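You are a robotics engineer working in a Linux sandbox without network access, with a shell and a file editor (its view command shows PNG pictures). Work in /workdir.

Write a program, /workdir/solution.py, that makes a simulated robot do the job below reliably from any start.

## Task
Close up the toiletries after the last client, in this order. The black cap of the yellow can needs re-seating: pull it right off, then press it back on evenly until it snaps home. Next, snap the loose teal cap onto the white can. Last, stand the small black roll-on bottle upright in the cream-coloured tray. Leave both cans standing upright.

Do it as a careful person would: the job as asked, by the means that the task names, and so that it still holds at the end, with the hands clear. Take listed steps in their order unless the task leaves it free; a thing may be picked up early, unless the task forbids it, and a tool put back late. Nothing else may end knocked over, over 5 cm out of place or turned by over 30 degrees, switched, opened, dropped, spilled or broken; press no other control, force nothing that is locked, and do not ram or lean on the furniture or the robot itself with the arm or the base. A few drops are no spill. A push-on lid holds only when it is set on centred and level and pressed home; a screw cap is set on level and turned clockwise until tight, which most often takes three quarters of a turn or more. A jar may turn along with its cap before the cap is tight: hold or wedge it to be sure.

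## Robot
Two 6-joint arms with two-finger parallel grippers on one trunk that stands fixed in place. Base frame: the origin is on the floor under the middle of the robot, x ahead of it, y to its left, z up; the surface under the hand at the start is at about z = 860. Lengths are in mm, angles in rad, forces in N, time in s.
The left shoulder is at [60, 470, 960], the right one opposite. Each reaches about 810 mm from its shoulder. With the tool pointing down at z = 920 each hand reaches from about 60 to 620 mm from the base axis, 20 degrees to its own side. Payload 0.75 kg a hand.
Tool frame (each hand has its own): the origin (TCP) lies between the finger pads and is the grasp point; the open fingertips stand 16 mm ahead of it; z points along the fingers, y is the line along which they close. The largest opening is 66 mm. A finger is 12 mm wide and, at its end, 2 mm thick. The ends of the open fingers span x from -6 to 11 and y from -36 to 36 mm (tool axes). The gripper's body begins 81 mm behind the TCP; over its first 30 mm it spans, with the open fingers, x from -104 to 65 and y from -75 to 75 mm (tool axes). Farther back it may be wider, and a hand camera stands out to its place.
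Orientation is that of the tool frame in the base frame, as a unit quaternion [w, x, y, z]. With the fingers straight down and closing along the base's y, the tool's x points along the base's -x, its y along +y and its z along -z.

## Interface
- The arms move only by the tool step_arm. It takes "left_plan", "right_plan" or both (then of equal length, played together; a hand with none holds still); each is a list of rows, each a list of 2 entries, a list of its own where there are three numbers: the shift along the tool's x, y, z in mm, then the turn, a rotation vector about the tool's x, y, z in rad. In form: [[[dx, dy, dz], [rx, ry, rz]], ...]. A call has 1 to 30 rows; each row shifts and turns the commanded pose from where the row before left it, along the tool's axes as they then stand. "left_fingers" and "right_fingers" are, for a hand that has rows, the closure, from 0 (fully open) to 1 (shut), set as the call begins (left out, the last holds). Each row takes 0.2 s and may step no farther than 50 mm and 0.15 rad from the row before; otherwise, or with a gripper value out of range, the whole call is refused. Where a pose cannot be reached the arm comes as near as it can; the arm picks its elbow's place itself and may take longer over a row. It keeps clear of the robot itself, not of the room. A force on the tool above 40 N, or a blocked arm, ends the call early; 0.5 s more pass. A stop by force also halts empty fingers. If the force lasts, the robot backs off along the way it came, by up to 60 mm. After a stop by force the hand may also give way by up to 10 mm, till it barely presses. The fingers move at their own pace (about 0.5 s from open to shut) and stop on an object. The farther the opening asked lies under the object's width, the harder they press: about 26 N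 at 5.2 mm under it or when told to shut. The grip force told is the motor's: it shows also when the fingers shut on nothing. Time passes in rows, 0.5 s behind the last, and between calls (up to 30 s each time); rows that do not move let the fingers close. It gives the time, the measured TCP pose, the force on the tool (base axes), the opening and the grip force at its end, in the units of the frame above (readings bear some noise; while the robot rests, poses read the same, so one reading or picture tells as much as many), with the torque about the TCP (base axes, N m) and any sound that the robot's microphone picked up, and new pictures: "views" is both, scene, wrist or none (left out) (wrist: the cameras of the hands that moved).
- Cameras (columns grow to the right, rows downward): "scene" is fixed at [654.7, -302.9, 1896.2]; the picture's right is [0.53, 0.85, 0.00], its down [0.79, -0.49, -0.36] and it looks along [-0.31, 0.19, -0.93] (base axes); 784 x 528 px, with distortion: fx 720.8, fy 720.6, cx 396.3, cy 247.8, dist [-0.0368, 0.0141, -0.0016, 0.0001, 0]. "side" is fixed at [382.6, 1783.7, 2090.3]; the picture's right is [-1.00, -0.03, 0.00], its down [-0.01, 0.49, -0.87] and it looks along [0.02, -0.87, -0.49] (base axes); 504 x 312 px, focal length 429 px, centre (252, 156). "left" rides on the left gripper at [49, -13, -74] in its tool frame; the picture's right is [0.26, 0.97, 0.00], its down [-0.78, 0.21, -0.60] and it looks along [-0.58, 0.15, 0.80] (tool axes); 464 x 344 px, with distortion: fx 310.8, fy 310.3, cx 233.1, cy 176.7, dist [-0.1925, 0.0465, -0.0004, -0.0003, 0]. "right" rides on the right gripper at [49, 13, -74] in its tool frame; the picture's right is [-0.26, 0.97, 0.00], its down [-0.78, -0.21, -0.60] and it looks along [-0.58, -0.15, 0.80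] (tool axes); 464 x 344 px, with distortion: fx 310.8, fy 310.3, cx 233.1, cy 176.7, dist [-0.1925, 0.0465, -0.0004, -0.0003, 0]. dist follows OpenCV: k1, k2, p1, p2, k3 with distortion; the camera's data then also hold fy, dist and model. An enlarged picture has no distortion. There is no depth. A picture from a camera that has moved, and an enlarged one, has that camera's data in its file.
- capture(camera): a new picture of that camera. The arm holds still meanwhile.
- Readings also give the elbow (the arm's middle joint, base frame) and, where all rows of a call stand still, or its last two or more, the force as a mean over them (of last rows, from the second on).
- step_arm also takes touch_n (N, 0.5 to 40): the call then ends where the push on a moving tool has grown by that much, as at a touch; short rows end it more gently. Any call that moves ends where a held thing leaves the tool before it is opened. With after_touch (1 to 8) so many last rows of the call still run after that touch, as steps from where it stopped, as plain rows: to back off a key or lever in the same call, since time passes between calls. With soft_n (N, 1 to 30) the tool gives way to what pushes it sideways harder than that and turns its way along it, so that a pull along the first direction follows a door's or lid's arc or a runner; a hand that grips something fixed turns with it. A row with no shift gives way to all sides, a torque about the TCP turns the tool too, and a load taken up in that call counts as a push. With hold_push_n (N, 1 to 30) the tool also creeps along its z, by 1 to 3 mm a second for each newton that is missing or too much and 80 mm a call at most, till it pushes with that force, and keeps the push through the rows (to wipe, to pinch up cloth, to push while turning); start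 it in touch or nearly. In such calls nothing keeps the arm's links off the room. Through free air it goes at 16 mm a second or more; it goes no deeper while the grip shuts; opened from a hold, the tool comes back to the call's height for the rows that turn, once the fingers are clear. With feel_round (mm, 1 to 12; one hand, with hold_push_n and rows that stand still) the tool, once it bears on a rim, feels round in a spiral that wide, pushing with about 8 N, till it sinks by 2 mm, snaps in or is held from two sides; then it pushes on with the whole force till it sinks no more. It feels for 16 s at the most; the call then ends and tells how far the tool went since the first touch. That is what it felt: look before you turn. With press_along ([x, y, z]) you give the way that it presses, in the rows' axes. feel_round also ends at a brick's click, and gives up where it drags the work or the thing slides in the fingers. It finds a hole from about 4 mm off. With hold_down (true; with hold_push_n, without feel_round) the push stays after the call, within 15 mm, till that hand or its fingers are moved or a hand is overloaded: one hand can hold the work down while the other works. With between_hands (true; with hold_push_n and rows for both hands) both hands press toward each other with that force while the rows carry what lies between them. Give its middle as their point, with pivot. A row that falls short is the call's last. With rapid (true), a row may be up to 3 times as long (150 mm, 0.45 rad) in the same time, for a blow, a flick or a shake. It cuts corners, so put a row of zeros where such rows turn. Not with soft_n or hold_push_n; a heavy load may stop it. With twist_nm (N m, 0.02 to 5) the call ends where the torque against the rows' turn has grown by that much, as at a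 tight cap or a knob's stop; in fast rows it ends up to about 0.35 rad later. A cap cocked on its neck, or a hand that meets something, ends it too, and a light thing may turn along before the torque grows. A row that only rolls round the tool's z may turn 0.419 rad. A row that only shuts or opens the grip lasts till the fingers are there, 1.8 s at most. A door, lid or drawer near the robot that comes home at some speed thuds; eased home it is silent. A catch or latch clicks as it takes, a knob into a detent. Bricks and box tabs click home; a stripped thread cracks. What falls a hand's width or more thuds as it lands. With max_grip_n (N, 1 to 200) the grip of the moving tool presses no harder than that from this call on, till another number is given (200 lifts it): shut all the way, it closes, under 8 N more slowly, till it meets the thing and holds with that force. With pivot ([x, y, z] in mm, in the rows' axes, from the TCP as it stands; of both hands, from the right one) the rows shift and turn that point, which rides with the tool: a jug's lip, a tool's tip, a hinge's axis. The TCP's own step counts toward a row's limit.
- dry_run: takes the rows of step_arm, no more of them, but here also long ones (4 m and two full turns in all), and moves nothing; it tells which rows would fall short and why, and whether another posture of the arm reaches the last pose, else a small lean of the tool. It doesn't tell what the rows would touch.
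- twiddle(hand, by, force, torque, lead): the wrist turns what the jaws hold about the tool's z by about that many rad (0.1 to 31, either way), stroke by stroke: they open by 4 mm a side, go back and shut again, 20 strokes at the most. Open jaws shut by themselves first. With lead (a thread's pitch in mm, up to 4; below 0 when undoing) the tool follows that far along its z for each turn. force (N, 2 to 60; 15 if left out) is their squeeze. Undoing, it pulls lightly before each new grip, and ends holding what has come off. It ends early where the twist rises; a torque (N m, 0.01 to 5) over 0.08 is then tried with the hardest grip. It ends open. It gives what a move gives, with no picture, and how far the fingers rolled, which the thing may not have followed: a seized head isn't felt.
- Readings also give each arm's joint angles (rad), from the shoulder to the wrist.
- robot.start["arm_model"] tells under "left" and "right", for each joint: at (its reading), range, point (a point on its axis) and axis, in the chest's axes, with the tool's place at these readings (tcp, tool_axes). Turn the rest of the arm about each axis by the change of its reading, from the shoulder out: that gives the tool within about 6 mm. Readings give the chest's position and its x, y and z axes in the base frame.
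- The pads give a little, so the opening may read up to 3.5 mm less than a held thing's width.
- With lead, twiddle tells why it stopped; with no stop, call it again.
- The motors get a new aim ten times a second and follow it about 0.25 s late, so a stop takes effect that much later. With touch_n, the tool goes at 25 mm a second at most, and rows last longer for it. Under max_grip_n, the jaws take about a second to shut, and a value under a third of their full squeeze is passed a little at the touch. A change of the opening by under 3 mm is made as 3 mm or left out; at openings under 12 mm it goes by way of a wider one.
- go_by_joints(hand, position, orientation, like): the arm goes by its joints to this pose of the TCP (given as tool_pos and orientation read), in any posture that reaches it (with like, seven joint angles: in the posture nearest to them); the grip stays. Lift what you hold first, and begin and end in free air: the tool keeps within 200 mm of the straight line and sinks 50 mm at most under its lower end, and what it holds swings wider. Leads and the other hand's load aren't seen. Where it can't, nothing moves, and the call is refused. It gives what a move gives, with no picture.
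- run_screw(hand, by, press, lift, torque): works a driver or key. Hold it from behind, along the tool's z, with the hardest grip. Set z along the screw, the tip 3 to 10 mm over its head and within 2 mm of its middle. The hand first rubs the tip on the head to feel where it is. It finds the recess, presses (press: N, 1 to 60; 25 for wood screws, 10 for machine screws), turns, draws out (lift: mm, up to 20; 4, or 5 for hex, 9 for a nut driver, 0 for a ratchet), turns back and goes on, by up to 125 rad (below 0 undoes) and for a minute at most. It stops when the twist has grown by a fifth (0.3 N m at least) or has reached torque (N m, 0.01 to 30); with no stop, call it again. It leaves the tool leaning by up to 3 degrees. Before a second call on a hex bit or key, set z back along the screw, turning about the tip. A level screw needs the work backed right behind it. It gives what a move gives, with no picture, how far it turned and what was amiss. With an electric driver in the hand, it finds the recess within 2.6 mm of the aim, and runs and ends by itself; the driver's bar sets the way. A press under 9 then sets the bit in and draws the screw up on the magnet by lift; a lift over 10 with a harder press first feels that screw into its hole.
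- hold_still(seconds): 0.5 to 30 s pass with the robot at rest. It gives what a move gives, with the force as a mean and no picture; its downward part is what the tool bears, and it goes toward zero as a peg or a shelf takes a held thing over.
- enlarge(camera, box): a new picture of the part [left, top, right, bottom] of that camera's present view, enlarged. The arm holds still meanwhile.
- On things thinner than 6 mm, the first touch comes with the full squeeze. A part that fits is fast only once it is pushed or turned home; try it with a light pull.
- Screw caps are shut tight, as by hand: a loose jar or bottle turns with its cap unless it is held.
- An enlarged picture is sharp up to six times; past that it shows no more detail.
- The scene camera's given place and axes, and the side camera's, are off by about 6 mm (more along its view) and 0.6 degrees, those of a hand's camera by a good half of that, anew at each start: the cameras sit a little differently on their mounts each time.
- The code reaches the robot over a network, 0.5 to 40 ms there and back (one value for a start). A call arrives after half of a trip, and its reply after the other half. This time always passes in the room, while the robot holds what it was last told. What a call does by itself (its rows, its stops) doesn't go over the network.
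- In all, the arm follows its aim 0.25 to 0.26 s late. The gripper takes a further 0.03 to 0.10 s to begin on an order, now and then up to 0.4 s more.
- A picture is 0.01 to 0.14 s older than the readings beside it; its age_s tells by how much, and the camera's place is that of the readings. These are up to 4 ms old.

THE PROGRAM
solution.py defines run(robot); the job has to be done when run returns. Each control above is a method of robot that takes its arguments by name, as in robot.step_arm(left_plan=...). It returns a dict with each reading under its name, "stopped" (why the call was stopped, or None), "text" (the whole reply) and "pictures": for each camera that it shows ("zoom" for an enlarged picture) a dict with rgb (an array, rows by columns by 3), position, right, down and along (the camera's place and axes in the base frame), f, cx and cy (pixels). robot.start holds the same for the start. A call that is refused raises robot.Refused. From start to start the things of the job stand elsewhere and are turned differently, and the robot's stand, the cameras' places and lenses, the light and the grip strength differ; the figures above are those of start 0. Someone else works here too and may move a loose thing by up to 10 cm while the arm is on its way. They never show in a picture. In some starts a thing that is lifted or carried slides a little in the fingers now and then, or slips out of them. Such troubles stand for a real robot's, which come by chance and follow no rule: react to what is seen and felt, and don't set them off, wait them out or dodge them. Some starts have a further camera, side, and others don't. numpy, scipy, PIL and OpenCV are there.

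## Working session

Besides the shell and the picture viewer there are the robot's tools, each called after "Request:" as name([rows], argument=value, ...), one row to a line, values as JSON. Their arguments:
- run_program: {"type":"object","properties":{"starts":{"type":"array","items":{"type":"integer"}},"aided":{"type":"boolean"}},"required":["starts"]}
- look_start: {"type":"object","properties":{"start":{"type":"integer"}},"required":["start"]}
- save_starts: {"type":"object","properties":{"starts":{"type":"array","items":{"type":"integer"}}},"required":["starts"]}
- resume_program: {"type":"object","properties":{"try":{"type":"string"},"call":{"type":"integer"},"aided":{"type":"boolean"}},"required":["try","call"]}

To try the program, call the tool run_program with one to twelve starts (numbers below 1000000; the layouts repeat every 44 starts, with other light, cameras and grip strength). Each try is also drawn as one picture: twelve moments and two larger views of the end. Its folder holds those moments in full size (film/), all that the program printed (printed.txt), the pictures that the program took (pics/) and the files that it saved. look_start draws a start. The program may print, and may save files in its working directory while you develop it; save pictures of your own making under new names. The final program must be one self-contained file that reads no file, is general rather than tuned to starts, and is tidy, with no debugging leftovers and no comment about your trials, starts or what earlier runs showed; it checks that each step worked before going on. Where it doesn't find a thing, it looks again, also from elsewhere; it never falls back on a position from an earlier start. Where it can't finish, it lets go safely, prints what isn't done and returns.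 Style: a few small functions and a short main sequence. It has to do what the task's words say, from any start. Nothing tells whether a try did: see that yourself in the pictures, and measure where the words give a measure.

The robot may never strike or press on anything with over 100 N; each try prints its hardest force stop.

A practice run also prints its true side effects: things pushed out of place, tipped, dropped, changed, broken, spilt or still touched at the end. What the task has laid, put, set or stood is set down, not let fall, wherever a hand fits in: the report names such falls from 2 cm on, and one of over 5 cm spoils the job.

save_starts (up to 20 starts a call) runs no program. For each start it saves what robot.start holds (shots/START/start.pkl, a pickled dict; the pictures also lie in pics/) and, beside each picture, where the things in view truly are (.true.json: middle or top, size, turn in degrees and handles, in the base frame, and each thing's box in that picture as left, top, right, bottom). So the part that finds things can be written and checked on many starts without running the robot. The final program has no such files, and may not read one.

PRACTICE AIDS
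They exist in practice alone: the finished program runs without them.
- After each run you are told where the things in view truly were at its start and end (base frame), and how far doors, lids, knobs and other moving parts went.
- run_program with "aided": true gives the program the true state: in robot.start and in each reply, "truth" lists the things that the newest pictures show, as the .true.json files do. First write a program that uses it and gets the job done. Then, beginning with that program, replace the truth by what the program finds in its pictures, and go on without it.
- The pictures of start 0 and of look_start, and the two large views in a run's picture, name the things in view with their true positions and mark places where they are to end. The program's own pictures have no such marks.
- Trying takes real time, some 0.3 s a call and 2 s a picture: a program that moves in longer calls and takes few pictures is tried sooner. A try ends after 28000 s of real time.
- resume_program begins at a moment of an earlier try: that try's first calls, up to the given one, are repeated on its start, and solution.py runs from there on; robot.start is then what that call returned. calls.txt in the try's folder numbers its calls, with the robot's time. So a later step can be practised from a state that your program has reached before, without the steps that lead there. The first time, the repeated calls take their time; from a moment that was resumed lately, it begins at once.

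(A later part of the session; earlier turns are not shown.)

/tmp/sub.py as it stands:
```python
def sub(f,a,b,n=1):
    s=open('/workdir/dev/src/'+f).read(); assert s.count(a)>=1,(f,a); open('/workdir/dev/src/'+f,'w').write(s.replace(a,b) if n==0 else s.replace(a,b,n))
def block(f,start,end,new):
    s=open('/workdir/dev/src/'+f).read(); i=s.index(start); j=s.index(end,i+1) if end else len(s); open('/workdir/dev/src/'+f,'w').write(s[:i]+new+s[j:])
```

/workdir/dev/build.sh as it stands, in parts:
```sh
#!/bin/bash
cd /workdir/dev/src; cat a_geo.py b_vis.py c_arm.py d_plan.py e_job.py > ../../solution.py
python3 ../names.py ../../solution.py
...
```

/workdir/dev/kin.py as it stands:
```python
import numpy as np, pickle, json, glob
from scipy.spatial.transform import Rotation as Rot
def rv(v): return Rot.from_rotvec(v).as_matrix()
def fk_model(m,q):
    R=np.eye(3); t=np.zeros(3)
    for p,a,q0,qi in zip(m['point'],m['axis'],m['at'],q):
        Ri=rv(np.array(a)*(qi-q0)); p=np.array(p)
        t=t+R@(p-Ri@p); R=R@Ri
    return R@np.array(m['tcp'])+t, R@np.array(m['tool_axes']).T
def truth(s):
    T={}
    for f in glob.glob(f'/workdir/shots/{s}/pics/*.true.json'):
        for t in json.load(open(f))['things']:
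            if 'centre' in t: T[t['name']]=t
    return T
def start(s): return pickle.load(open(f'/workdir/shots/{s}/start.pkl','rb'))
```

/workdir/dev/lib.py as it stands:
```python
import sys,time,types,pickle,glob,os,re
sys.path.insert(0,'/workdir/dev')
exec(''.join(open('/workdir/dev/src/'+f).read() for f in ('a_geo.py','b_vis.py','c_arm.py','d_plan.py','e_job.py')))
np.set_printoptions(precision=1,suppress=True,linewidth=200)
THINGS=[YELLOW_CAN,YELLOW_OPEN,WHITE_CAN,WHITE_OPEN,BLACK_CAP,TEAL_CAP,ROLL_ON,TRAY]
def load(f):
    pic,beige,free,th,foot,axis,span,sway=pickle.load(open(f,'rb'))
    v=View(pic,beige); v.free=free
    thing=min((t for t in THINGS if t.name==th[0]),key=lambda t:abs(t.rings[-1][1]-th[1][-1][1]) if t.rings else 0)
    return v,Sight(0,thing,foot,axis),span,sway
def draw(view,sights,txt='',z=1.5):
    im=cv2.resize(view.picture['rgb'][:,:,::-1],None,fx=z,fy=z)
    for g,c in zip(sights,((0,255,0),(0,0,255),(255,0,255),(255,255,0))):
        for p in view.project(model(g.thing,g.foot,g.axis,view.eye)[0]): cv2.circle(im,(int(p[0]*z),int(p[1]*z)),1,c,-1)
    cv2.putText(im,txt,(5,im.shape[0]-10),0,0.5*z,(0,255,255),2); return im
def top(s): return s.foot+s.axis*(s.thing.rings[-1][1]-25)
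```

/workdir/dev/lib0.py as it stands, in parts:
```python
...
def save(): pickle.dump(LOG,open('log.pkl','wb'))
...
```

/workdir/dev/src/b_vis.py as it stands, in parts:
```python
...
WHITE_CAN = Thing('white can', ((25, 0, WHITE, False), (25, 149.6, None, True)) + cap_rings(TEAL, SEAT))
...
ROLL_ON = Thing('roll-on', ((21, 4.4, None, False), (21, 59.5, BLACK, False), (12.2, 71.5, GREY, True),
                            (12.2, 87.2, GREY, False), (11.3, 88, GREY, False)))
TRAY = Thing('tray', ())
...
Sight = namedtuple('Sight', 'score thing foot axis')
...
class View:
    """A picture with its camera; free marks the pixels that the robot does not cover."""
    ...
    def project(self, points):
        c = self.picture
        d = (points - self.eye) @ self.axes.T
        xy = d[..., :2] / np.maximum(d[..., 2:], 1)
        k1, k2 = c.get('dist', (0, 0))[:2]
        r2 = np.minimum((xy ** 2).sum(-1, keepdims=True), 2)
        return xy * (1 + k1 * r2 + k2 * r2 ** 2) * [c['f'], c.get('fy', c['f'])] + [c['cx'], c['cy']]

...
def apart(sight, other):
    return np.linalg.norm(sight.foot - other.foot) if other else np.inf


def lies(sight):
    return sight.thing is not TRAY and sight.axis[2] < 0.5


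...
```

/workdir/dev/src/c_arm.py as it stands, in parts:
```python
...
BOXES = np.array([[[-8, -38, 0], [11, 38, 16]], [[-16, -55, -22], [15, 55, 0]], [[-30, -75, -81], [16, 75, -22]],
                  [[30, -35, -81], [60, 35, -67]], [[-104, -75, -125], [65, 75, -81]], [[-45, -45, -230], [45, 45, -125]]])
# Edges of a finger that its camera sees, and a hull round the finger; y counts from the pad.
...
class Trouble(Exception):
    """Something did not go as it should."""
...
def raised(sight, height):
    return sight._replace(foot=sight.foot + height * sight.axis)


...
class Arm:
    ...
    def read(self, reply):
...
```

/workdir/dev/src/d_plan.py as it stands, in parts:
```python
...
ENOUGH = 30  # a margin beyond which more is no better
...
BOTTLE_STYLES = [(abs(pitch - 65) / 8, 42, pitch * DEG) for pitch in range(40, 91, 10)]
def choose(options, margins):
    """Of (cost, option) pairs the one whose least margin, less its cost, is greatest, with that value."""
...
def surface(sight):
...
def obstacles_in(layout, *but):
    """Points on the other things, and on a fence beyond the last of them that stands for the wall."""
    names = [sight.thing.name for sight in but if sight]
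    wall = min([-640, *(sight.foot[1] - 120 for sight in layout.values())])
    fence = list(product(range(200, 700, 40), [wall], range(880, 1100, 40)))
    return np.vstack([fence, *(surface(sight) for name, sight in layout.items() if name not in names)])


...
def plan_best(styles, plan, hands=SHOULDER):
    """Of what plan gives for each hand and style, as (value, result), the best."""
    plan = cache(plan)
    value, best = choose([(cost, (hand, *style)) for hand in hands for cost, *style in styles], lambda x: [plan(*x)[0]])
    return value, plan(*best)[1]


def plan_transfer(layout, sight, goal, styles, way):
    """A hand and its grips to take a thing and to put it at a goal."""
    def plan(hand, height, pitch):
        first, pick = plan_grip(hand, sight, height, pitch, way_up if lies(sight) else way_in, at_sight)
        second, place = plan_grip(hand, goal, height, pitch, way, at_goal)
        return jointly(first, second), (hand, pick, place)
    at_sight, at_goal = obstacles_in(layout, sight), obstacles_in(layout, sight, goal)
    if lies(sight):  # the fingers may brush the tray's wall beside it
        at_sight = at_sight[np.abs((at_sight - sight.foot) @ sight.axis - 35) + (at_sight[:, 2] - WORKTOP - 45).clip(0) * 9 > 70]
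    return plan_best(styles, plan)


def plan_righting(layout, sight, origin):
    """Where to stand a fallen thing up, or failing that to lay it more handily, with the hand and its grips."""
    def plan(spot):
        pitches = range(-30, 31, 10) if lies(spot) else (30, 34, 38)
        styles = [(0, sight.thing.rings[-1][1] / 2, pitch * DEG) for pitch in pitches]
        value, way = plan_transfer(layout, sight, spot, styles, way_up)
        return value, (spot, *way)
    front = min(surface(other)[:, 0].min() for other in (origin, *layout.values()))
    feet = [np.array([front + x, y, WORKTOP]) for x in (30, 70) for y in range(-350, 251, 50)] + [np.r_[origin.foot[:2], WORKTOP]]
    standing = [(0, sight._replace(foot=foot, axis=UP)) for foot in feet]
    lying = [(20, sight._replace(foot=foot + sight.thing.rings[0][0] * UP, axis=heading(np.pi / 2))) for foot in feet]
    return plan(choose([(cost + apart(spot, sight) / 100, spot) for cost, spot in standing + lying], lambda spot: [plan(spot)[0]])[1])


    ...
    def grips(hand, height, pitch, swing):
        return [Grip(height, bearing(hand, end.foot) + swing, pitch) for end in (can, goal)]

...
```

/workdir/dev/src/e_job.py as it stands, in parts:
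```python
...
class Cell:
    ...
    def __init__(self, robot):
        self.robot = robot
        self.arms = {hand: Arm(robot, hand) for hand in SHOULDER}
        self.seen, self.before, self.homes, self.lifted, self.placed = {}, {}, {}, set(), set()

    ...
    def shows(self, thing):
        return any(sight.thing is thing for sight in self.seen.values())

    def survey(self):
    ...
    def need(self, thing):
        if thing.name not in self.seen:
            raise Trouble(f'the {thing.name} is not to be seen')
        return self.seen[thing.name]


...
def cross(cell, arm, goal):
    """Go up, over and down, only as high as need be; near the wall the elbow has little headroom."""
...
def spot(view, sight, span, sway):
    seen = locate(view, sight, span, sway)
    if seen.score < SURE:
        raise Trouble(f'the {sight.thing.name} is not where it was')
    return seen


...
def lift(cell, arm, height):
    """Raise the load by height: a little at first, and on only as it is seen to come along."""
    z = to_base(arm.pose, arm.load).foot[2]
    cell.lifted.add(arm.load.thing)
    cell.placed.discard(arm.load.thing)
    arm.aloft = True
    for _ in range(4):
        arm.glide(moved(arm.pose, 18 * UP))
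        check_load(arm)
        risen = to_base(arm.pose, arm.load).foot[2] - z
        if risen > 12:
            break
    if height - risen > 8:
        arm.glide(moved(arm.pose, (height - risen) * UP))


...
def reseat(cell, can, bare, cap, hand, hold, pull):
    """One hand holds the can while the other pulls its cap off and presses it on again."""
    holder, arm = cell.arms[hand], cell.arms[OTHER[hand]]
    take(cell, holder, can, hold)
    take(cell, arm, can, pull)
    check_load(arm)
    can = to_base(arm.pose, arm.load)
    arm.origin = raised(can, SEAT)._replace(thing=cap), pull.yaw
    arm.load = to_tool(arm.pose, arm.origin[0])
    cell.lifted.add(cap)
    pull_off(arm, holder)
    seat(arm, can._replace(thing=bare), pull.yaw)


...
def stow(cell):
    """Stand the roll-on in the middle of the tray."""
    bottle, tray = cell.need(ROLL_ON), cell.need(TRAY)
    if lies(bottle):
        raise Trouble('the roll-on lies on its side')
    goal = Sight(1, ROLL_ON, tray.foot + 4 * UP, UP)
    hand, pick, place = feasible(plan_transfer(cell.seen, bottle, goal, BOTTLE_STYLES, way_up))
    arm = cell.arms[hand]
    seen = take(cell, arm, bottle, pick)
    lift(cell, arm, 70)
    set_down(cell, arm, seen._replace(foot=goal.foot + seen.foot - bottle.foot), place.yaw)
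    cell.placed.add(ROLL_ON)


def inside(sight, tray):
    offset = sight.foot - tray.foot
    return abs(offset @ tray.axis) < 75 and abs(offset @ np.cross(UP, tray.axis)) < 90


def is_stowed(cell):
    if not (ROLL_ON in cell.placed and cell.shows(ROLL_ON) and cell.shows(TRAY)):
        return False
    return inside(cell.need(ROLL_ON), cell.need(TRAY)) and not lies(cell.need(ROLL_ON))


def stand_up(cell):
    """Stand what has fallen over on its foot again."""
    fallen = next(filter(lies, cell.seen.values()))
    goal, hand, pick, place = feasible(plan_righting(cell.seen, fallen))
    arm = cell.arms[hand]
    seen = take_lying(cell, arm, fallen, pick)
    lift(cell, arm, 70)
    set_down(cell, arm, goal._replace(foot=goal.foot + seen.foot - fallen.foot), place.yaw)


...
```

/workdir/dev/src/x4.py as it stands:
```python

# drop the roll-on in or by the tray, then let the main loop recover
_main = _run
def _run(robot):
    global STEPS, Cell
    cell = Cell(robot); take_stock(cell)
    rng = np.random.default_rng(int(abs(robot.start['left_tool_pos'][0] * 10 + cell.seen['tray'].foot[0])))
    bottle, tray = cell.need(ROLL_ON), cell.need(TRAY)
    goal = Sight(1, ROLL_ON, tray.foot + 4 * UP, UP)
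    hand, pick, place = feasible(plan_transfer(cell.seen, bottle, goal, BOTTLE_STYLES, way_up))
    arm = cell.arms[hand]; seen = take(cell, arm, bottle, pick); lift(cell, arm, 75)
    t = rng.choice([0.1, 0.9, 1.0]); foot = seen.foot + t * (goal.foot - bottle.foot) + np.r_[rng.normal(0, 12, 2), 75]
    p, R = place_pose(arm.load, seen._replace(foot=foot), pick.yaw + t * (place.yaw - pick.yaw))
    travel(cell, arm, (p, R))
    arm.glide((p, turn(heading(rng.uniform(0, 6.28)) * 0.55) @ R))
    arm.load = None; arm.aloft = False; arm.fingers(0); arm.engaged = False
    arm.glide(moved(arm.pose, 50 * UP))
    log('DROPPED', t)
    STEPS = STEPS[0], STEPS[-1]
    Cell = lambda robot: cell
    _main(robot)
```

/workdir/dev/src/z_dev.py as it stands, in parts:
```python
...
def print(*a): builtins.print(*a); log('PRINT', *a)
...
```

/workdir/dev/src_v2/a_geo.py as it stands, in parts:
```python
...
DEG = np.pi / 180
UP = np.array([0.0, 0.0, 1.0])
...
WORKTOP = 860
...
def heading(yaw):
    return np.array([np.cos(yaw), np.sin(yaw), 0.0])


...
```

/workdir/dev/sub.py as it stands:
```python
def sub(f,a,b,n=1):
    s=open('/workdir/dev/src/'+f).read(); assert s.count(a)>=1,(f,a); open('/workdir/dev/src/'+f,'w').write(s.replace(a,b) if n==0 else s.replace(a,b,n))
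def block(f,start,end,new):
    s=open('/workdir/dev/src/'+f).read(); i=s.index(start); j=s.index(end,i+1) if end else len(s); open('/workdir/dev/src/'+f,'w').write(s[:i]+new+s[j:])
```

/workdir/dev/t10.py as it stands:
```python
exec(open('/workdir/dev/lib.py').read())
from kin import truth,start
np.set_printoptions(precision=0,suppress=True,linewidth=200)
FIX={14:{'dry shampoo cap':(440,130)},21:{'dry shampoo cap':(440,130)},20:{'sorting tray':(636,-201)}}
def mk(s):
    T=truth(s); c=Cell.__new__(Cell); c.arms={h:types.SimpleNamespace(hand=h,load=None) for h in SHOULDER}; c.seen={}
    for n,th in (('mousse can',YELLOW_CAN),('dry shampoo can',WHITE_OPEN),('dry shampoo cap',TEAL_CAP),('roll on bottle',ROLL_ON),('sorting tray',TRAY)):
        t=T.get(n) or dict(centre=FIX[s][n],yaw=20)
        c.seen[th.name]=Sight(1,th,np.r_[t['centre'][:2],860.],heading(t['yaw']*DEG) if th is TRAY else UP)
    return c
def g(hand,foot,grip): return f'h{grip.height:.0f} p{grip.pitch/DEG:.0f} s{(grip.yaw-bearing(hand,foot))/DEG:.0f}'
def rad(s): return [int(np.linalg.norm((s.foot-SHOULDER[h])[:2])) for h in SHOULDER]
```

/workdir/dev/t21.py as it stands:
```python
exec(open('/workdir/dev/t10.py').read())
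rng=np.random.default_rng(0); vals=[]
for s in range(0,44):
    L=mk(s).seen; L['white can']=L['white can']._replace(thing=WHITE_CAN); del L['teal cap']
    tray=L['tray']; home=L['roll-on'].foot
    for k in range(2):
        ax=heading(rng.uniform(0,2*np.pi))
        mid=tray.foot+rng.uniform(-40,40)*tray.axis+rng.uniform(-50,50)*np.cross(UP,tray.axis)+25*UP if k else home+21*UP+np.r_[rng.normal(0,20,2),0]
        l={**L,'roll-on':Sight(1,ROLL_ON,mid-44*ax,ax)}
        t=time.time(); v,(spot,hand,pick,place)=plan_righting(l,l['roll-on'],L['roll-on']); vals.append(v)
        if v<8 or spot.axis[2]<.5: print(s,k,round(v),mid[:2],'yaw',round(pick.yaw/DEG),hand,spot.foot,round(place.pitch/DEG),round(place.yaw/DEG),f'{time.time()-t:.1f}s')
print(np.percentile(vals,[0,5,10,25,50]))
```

```bash
cd /workdir; cat > /tmp/p.py <<'E'
exec(open('/workdir/dev/sub.py').read())
sub('d_plan.py',"        at_sight = at_sight[np.abs((at_sight - sight.foot) @ sight.axis - 35) + (at_sight[:, 2] - WORKTOP - 45).clip(0) * 9 > 70]\n",
"        at_sight = at_sight[np.linalg.norm(at_sight - raised(sight, 40).foot, axis=1) > 85]\n")
sub('d_plan.py',"lying = [(20,","lying = [(30,")
f='e_job.py'
sub(f,"self.lifted, self.placed = {}, {}, {}, set(), set()","self.lifted, self.placed = {}, {}, {}, {}, set()")
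sub(f,"    cell.lifted.add(arm.load.thing)\n","    cell.lifted.setdefault(arm.load.thing, arm.origin[0])\n")
sub(f,"    cell.lifted.add(cap)\n","    cell.lifted.setdefault(cap, can._replace(foot=can.foot - 80 * heading(0)))\n")
sub(f,"plan_righting(cell.seen, fallen)","plan_righting(cell.seen, fallen, cell.lifted[fallen.thing])")
E
python3 /tmp/p.py; python3 dev/t21.py > /tmp/o.txt; grep -c "881\.\]" /tmp/o.txt; awk '$3<0' /tmp/o.txt
```

```text
29
2 0 -19 [ 258. -537.] yaw -51 right [ 262. -512.  860.] 38 -72 1.4s
3 0 -16 [ 505. -342.] yaw 108 right [ 420. -350.  860.] 30 38 1.5s
3 1 -13 [ 506. -218.] yaw 45 right [ 420. -350.  881.] -20 90 1.6s
4 0 -17 [ 353. -559.] yaw -138 right [ 351. -544.  860.] 38 -44 1.5s
5 1 -17 [ 543. -281.] yaw -100 right [ 435. -150.  860.] 38 20 1.3s
6 1 -17 [ 479. -158.] yaw 129 right [ 429. -350.  860.] 38 -2 1.5s
7 1 -17 [ 445. -278.] yaw -40 right [ 387. -474.  860.] 38 -21 1.4s
10 1 -17 [ 495. -303.] yaw -151 right [ 311. -250.  860.] 34 21 1.3s
11 1 -17 [ 396. -203.] yaw 38 right [329.   0. 860.] 38 40 1.5s
13 1 -16 [ 535. -265.] yaw -77 right [ 365. -200.  860.] 30 22 1.3s
17 0 -17 [ 501. -389.] yaw 96 right [ 522. -406.  860.] 38 -12 1.5s
17 1 -38 [ 666. -205.] yaw -25 right [ 522. -406.  881.] -30 90 1.5s
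19 1 -12 [ 382. -228.] yaw 24 right [311.   0. 860.] 30 42 1.6s
20 1 -66 [ 675. -216.] yaw 87 right [ 458. -300.  881.] -30 90 1.7s
21 1 -9 [ 389. -265.] yaw -161 right [356. -50. 860.] 30 35 1.4s
22 0 -17 [ 473. -383.] yaw 104 right [414. -50. 860.] 38 30 1.5s
22 1 -17 [ 471. -319.] yaw -134 right [414. -50. 860.] 38 30 1.5s
23 1 -17 [ 432. -189.] yaw 52 right [372.   0. 860.] 34 36 1.5s
24 1 -17 [ 448. -249.] yaw -61 right [ 365. -100.  860.] 38 31 1.4s
25 0 -17 [ 419. -396.] yaw 28 right [390. -50. 860.] 38 22 1.5s
26 1 -17 [ 421. -174.] yaw 155 right [ 325. -300.  860.] 38 13 1.4s
27 1 -17 [ 387. -258.] yaw -49 right [332. -50. 860.] 38 37 1.5s
29 1 -17 [ 410. -293.] yaw -91 right [375. -50. 860.] 38 33 1.4s
31 0 -8 [ 467. -346.] yaw -158 right [ 357. -350.  860.] 30 42 1.4s
31 1 -17 [ 418. -230.] yaw -171 right [ 357. -350.  860.] 38 2 1.6s
35 1 -17 [ 454. -209.] yaw 170 right [ 331. -350.  860.] 38 54 1.4s
36 1 -17 [ 348. -272.] yaw 25 right [323. -50. 860.] 38 28 1.7s
37 1 -30 [ 596. -227.] yaw 114 right [ 464. -350.  860.] 30 -3 1.4s
38 1 -4 [ 497. -246.] yaw -152 right [ 374. -200.  860.] 38 21 1.3s
40 0 -17 [ 366. -551.] yaw -67 right [ 340. -544.  860.] 38 -45 1.4s
40 1 -17 [ 357. -230.] yaw -31 right [321. -50. 860.] 38 38 1.4s
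41 1 -2 [ 317. -169.] yaw -79 right [273. 100. 860.] 34 50 1.6s
42 1 -14 [ 350. -191.] yaw -76 right [325. 100. 860.] 30 45 1.5s
43 1 -10 [ 552. -205.] yaw 150 right [ 385. -250.  860.] 30 14 1.4s
[-66. -17. -17. -17.  13.]
```

```bash
cd /workdir; cat > /tmp/p.py <<'E'
exec(open('/workdir/dev/sub.py').read())
block('d_plan.py','def plan_righting','def plan_pull','''def plan_righting(layout, sight, origin):
    """Where to stand a fallen thing up, or failing that to lay it more handily, with the hand and its grips."""
    def best(axis, height, pitches):
        def plan(spot):
            value, way = plan_transfer(layout, sight, spot, styles, way_up)
            return value, (spot, *way)
        styles = [(0, sight.thing.rings[-1][1] / 2, pitch * DEG) for pitch in pitches]
        spots = [sight._replace(foot=np.array([x, y, WORKTOP + height]), axis=axis) for x, y in places]
        return plan(choose([(apart(spot, sight) / 100, spot) for spot in spots], lambda spot: [plan(spot)[0]])[1])
    front = min(surface(other)[:, 0].min() for other in (origin, *layout.values()))
    places = [origin.foot[:2], *product((front + 35, front + 75), range(-350, 251, 50))]
    standing = best(UP, 0, (30, 34, 38))
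    return standing if standing[0] > -3 else best(heading(100 * DEG), sight.thing.rings[0][0], range(-30, 31, 10))


''')
E
python3 /tmp/p.py; cat > dev/t21.py <<'E'
exec(open('/workdir/dev/t10.py').read())
rng=np.random.default_rng(0); n=Counter()
for s in range(0,44):
    L=mk(s).seen; L['white can']=L['white can']._replace(thing=WHITE_CAN); del L['teal cap']
    tray=L['tray']; home=L['roll-on'].foot
    for k in range(2):
        ax=heading(rng.uniform(0,2*np.pi))
        mid=tray.foot+rng.uniform(-40,40)*tray.axis+rng.uniform(-50,50)*np.cross(UP,tray.axis)+21*UP if k else home+21*UP+np.r_[rng.normal(0,20,2),0]
        b=Sight(1,ROLL_ON,mid-44*ax,ax); o=f'{s} {k} {mid[:2]} yaw {np.arctan2(ax[1],ax[0])/DEG:.0f}:'
        for i in range(3):
            v,(b,hand,pick,place)=plan_righting({**L,'roll-on':b},b,L['roll-on']); o+=f' {v:.0f}{b.foot}'
            if v<-5 or not lies(b): break
        ok=v>=-5 and not lies(b)
        if ok: w=plan_transfer({**L,'roll-on':b},b,Sight(1,ROLL_ON,tray.foot+4*UP,UP),BOTTLE_STYLES,way_up)[0]; ok=w>-5; o+=f' stow {w:.0f}'
        n[k,ok and i+1]+=1
        if not ok: print(o)
print(sorted(n.items()))
E
python3 dev/t21.py | head -30
```

```text
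3 0 [ 505. -342.] yaw 108: -19[ 425. -350.  881.]
3 1 [ 506. -218.] yaw 45: -22[ 425. -350.  881.]
6 0 [ 480. -284.] yaw 175: 30[ 434. -350.  881.] 30[ 434. -350.  881.] 30[ 434. -350.  881.]
6 1 [ 479. -158.] yaw 129: 1[ 434. -350.  881.] 30[ 434. -350.  881.] 30[ 434. -350.  881.]
11 0 [ 346. -403.] yaw 72: 30[ 334. -150.  881.] 27[ 334. -100.  860.] stow -17
17 0 [ 501. -389.] yaw 96: 1[ 522. -406.  881.] -6[ 522. -406.  881.]
17 1 [ 666. -205.] yaw -25: -40[ 522. -406.  881.]
19 1 [ 382. -228.] yaw 24: 5[ 316. -150.  881.] 27[ 316. -100.  860.] stow -13
20 1 [ 675. -216.] yaw 87: -64[ 463. -300.  881.]
21 0 [ 378. -475.] yaw 45: 22[ 376. -480.  881.] 30[ 376. -480.  881.] 30[ 376. -480.  881.]
22 1 [ 471. -319.] yaw -134: -10[ 419. -100.  881.]
26 1 [ 421. -174.] yaw 155: -5[ 290. -150.  881.]
27 0 [ 312. -512.] yaw -81: 30[ 323. -507.  881.] 30[ 323. -507.  881.] 30[ 323. -507.  881.]
29 0 [ 338. -475.] yaw -120: 30[ 326. -472.  881.] 30[ 326. -472.  881.] 30[ 326. -472.  881.]
36 1 [ 348. -272.] yaw 25: 5[ 328. -150.  881.] 27[ 328. -100.  860.] stow -8
37 1 [ 596. -227.] yaw 114: -28[ 469. -200.  881.]
38 1 [ 497. -246.] yaw -152: -7[ 339. -200.  881.]
41 0 [ 382. -302.] yaw 137: 30[ 390. -353.  881.] 30[ 390. -353.  881.] 30[ 390. -353.  881.]
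43 1 [ 552. -205.] yaw 150: -9[ 390. -150.  881.]
[((0, np.False_), 8), ((0, 1), 26), ((0, 2), 10), ((1, np.False_), 11), ((1, 1), 3), ((1, 2), 30)]
```

```bash
cd /workdir; python3 - <<'E'
from PIL import Image
ims=[Image.open(f'runs/025_start11/film/{f}') for f in sorted(__import__('os').listdir('runs/025_start11/film'))]
print(ims[0].size,sorted(__import__('os').listdir('runs/025_start11/film')))
a=Image.open('start0/pics/000_side.png'); b=Image.open('start0/pics/000_scene.png')
o=Image.new('RGB',(1300,528)); o.paste(ims[5].resize((int(ims[5].width*528/ims[5].height),528)),(0,0)); o.paste(a.crop((150,60,350,260)).resize((528,528),Image.LANCZOS),(772,0)); o.save('/tmp/m.png')
E
```

```text
(640, 400) ['00_0s.png', '01_11s.png', '02_17s.png', '03_28s.png', '04_49s.png', '05_61s.png', '06_67s.png', '07_78s.png', '08_92s.png', '09_105s.png', '10_110s.png', '11_115s.png']
```

View /tmp/m.png

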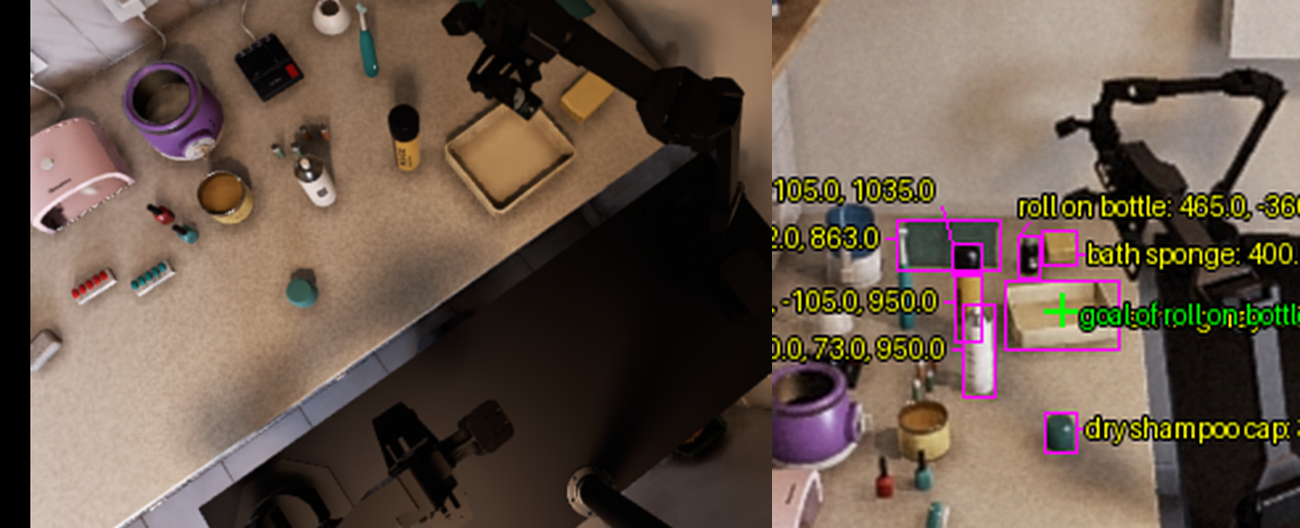

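```bash
cd /workdir; cat > /tmp/q.py <<'E'
exec(open('/workdir/dev/lib.py').read())
from kin import start
st=start(0); v=View(st['pictures']['scene']); out=[]
for h in ('left','right'):
    w,x,y,z=st[h+'_orientation']; R=Rotation.from_quat([x,y,z,w]).as_matrix(); p=np.array(st[h+'_tool_pos'])
    c=v.project(p-R[:,2]*80).astype(int); k=3
    im=np.pad((255*(v.picture['rgb']/255.)**0.45).astype(np.uint8),((200,200),(200,200),(0,0)))[c[1]+90:c[1]+310,c[0]+90:c[0]+310,::-1]; im=cv2.resize(im,None,fx=k,fy=k,interpolation=cv2.INTER_CUBIC)
    for B,col in (([[-104,-28,-135],[-45,28,-81]],(0,255,0)),([[-40,-75,-125],[65,75,-81]],(0,0,255))):
        P=np.array(list(product(*np.array(B).T)))
        uv=((v.project(p+P@R.T)-c+110)*k).astype(int)
        for i in range(8):
            for j in (1,2,4):
                if not i&j: cv2.line(im,tuple(uv[i]),tuple(uv[i|j]),col,1)
    out.append(im)
cv2.imwrite('/tmp/m.png',np.hstack(out))
E
python3 /tmp/q.py
```

```text
(no output)
```

View /tmp/m.png

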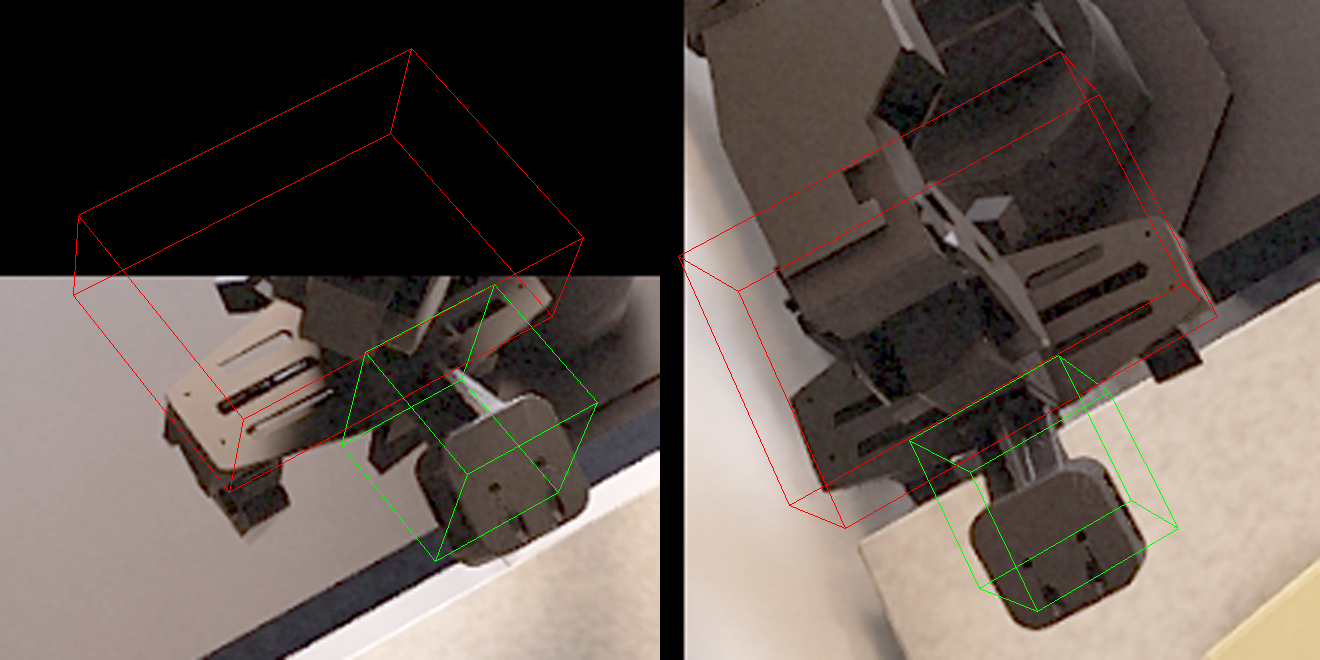

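```bash
cd /workdir; cat > /tmp/p.py <<'E'
exec(open('/workdir/dev/sub.py').read())
sub('c_arm.py','''                  [[30, -35, -81], [60, 35, -67]], [[-104, -75, -125], [65, 75, -81]], [[-45, -45, -230], [45, 45, -125]]])''',
'''                  [[30, -35, -81], [60, 35, -67]], [[-45, -75, -125], [65, 75, -81]], [[-104, -28, -135], [-45, 28, -81]],
                  [[-45, -45, -230], [45, 45, -125]]])''')
block('d_plan.py',"    if lies(sight):  # the fingers","    return plan_best(styles, plan)",'''    if lies(sight):  # it is held above its axis, and the fingers may brush the tray's wall beside it
        at_sight = at_sight[np.linalg.norm(at_sight - raised(sight, 40).foot, axis=1) > 85] - 8 * UP
''')
block('d_plan.py','def plan_righting','def plan_pull','''def plan_aside(layout, sight, spots, pitches, then=lambda spot: ENOUGH):
    """The best of these spots to put a thing on, with the hand and its grips; then gives the value of what follows."""
    def plan(spot):
        value, way = plan_transfer(layout, sight, spot, styles, way_up)
        return value, (spot, *way)

    def margins(spot):
        yield np.linalg.norm(obstacles_in(layout, sight) - spot.foot - 45 * UP, axis=1).min() - 50
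        yield plan(spot)[0]
        yield then(spot)
    styles = [(0, sight.thing.rings[-1][1] / 2, pitch * DEG) for pitch in pitches]
    return plan(choose([(apart(spot, sight) / 100, spot) for spot in spots], margins)[1])


def plan_righting(layout, sight, origin):
    """Stand a fallen thing up in line with the foremost thing, or failing that first lay it there more handily."""
    def stand(fallen):
        return plan_aside(layout, fallen, [sight._replace(foot=foot, axis=UP) for foot in feet], (30, 34, 38))
    front = min(surface(other)[:, 0].min() for other in (origin, *layout.values()))
    feet = [np.r_[xy, WORKTOP] for xy in (origin.foot[:2], *product((front + 35, front + 75), range(-350, 251, 50)))]
    lying = [sight._replace(foot=foot + sight.thing.rings[0][0] * UP, axis=heading(yaw)) for foot in feet for yaw in (-1.6, 1.6)]
    direct = stand(sight)
    return direct if direct[0] > -3 else plan_aside(layout, sight, lying, range(-30, 31, 10), lambda spot: stand(spot)[0])


''')
E
python3 /tmp/p.py; time python3 dev/t21.py | head -30
```

```text
3 0 [ 505. -342.] yaw 108: 18[ 425. -350.  881.] 28[425. 150. 860.] stow -11
3 1 [ 506. -218.] yaw 45: 4[ 484. -339.  881.] 28[425. 150. 860.] stow -11
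17 1 [ 666. -205.] yaw -25: -32[ 522. -406.  881.]
20 1 [ 675. -216.] yaw 87: -64[ 463. -300.  881.]
22 0 [ 473. -383.] yaw 104: -6[419. 100. 881.]
36 1 [ 348. -272.] yaw 25: 12[328.  50. 881.] 29[328. 200. 860.] stow -13
37 1 [ 596. -227.] yaw 114: -27[ 469. -350.  881.]
38 1 [ 497. -246.] yaw -152: -7[ 379. -300.  881.]
43 1 [ 552. -205.] yaw 150: -9[ 390. -150.  881.]
[((0, np.False_), 2), ((0, 1), 33), ((0, 2), 9), ((1, np.False_), 7), ((1, 1), 7), ((1, 2), 29), ((1, 3), 1)]
real	4m52.224s
user	4m52.210s
sys	0m0.052s
```

```bash
cd /workdir; cat > /tmp/p.py <<'E'
exec(open('/workdir/dev/sub.py').read())
sub('d_plan.py',"range(-350, 251, 50)","range(-350, 101, 50)")
f='e_job.py'
sub(f,"cell.lifted.setdefault(cap, can._replace(foot=can.foot - 80 * heading(0)))","cell.lifted.setdefault(cap, can)")
sub(f,'''        return any(sight.thing is thing for sight in self.seen.values())
''','''        return any(sight.thing is thing and not lies(sight) for sight in self.seen.values())
''')
sub(f,'''        if thing.name not in self.seen:
            raise Trouble(f'the {thing.name} is not to be seen')
''','''        if thing.name not in self.seen or lies(self.seen[thing.name]):
            raise Trouble(f'the {thing.name} is not seen standing')
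''')
sub(f,'''    if lies(bottle):
        raise Trouble('the roll-on lies on its side')
''','')
block(f,'def is_stowed','def stand_up','''def is_stowed(cell):
    in_view = cell.shows(ROLL_ON) and cell.shows(TRAY)
    return ROLL_ON in cell.placed and in_view and inside(cell.need(ROLL_ON), cell.need(TRAY))


''')
sub('x4.py',"rng.choice([0.1, 0.9, 1.0])","rng.choice([0.15, 0.9, 1.0, 1.1])")
E
python3 /tmp/p.py; dev/build.sh dev x4.py; python3 dev/t12.py 0 > /tmp/o0.txt & python3 dev/t12.py 1 > /tmp/o1.txt; wait; cat /tmp/o0.txt /tmp/o1.txt | grep -i '!!\|LOOP\|[YWR] *-\|[YWR]  *[0-9] ' | cut -c1-260 | head -20; head -2 /tmp/o0.txt
```

```text
undefined: [] unused: []
1310 /workdir/solution.py
 0 Y 21 l h120 p6 s10 / p42 s20 | T 27 l p42 s0 | R 27 p80 !!6[ 28. -633.] 4s
 4 Y 30 r h100 p12 s0 / p42 s0 | T 23 l p38 s-20 | R 28 p80 !!24[ -39. -673.] 0s
 6 Y 22 l h100 p12 s0 / p30 s10 | T 27 l p42 s0 | R 25 p90 !!24[ 14. -630.] 1s
16 Y 27 l h100 p12 s20 / p42 s20 | T 27 l p42 s0 | R 25 p90 !!9[ -35. -659.] 1s
22 Y 29 l h100 p18 s-20 / p42 s0 | T 27 l p42 s0 | R 23 p80 !!5[ -15. -637.] 0s
34 Y 27 (v0 -5; y[-60. -60.] 27 r h120 p12 s-10) l h100 p12 s20 / p42 s20 | T 27 l p42 s0 | R 29 p70 !!2[ -35. -702.] 18s
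36 Y 29 (v0 -40; y[-150. 90.] 28 r h120 p12 s0) l h100 p12 s20 / p42 s10 | T 25 l p38 s0 | R 29 p70 !!4[ 41. -641.] 21s
40 Y 30 (v0 12; y[-90. -30.] 28 r h120 p12 s0) l h100 p12 s10 / p42 s0 | T 27 l p42 s0 | R 27 p80 !!21[ -39. -688.] 7s
42 Y 25 (v0 -3; w[ 0. 90.] 23 l h120 p12 s0) l h100 p18 s10 / p42 s20 | T 27 l p42 s0 back 28 | R 28 p80 !!16[ -15. -637.] 39s
 1 Y 24 l h120 p6 s10 / p42 s20 | T 27 l p42 s0 | R 28 p70 !!14[ -1. -631.] 1s
 3 Y 29 l h100 p12 s10 / p42 s0 | T 27 l p42 s0 | R 25 p90 !!9[ 14. -630.] 1s
11 Y 29 l h100 p6 s0 / p42 s0 | T 27 l p42 s0 | R 26 p70 !!0[ -35. -659.] 0s
15 Y 26 l h100 p6 s10 / p42 s20 | T 27 l p42 s0 | R 27 p90 !!17[ -39. -688.] 1s
17 Y 24 l h100 p12 s-10 / p34 s0 | T 27 l p42 s0 | R 12 p60 !!3[ 28. -633.] 1s
19 Y 30 l h100 p12 s10 / p42 s0 | T 27 l p42 s0 | R 27 p90 !!23[ -39. -688.] 0s
21 Y 29 (v0 -11; y[-150. 0.] 28 r h120 p12 s0) l h100 p12 s10 / p42 s0 | T 28 r p42 s0 | R 27 p90 !!16[ -39. -673.] 14s
23 Y 23 (v0 -36; y[-180. 120.] 27 r h120 p12 s0) l h100 p12 s50 / p42 s40 | T 27 l p42 s0 | R 25 p90 !!16[ -15. -637.] 60s
25 Y 25 l h100 p12 s30 / p42 s30 | T 27 l p42 s0 | R 23 p80 !!4[ 14. -630.] 1s
31 Y 25 r h100 p18 s10 / p38 s10 | T 27 l p42 s0 | R 25 p90 !!23[ 14. -630.] 1s
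33 Y 30 (v0 -5; y[-60. -60.] 27 r h120 p12 s10) l h100 p12 s0 / p42 s0 | T 26 l p42 s-20 | R 28 p70 !!14[ -35. -702.] 4s
 0 Y 21 l h120 p6 s10 / p42 s20 | T 27 l p42 s0 | R 27 p80 !!6[ 28. -633.] 4s
 2 Y 30 (v0 19; y[-60. 0.] 29 r h100 p18 s0) l h100 p12 s10 / p42 s0 | T 27 l p42 s0 | R 25 p90 2s
```

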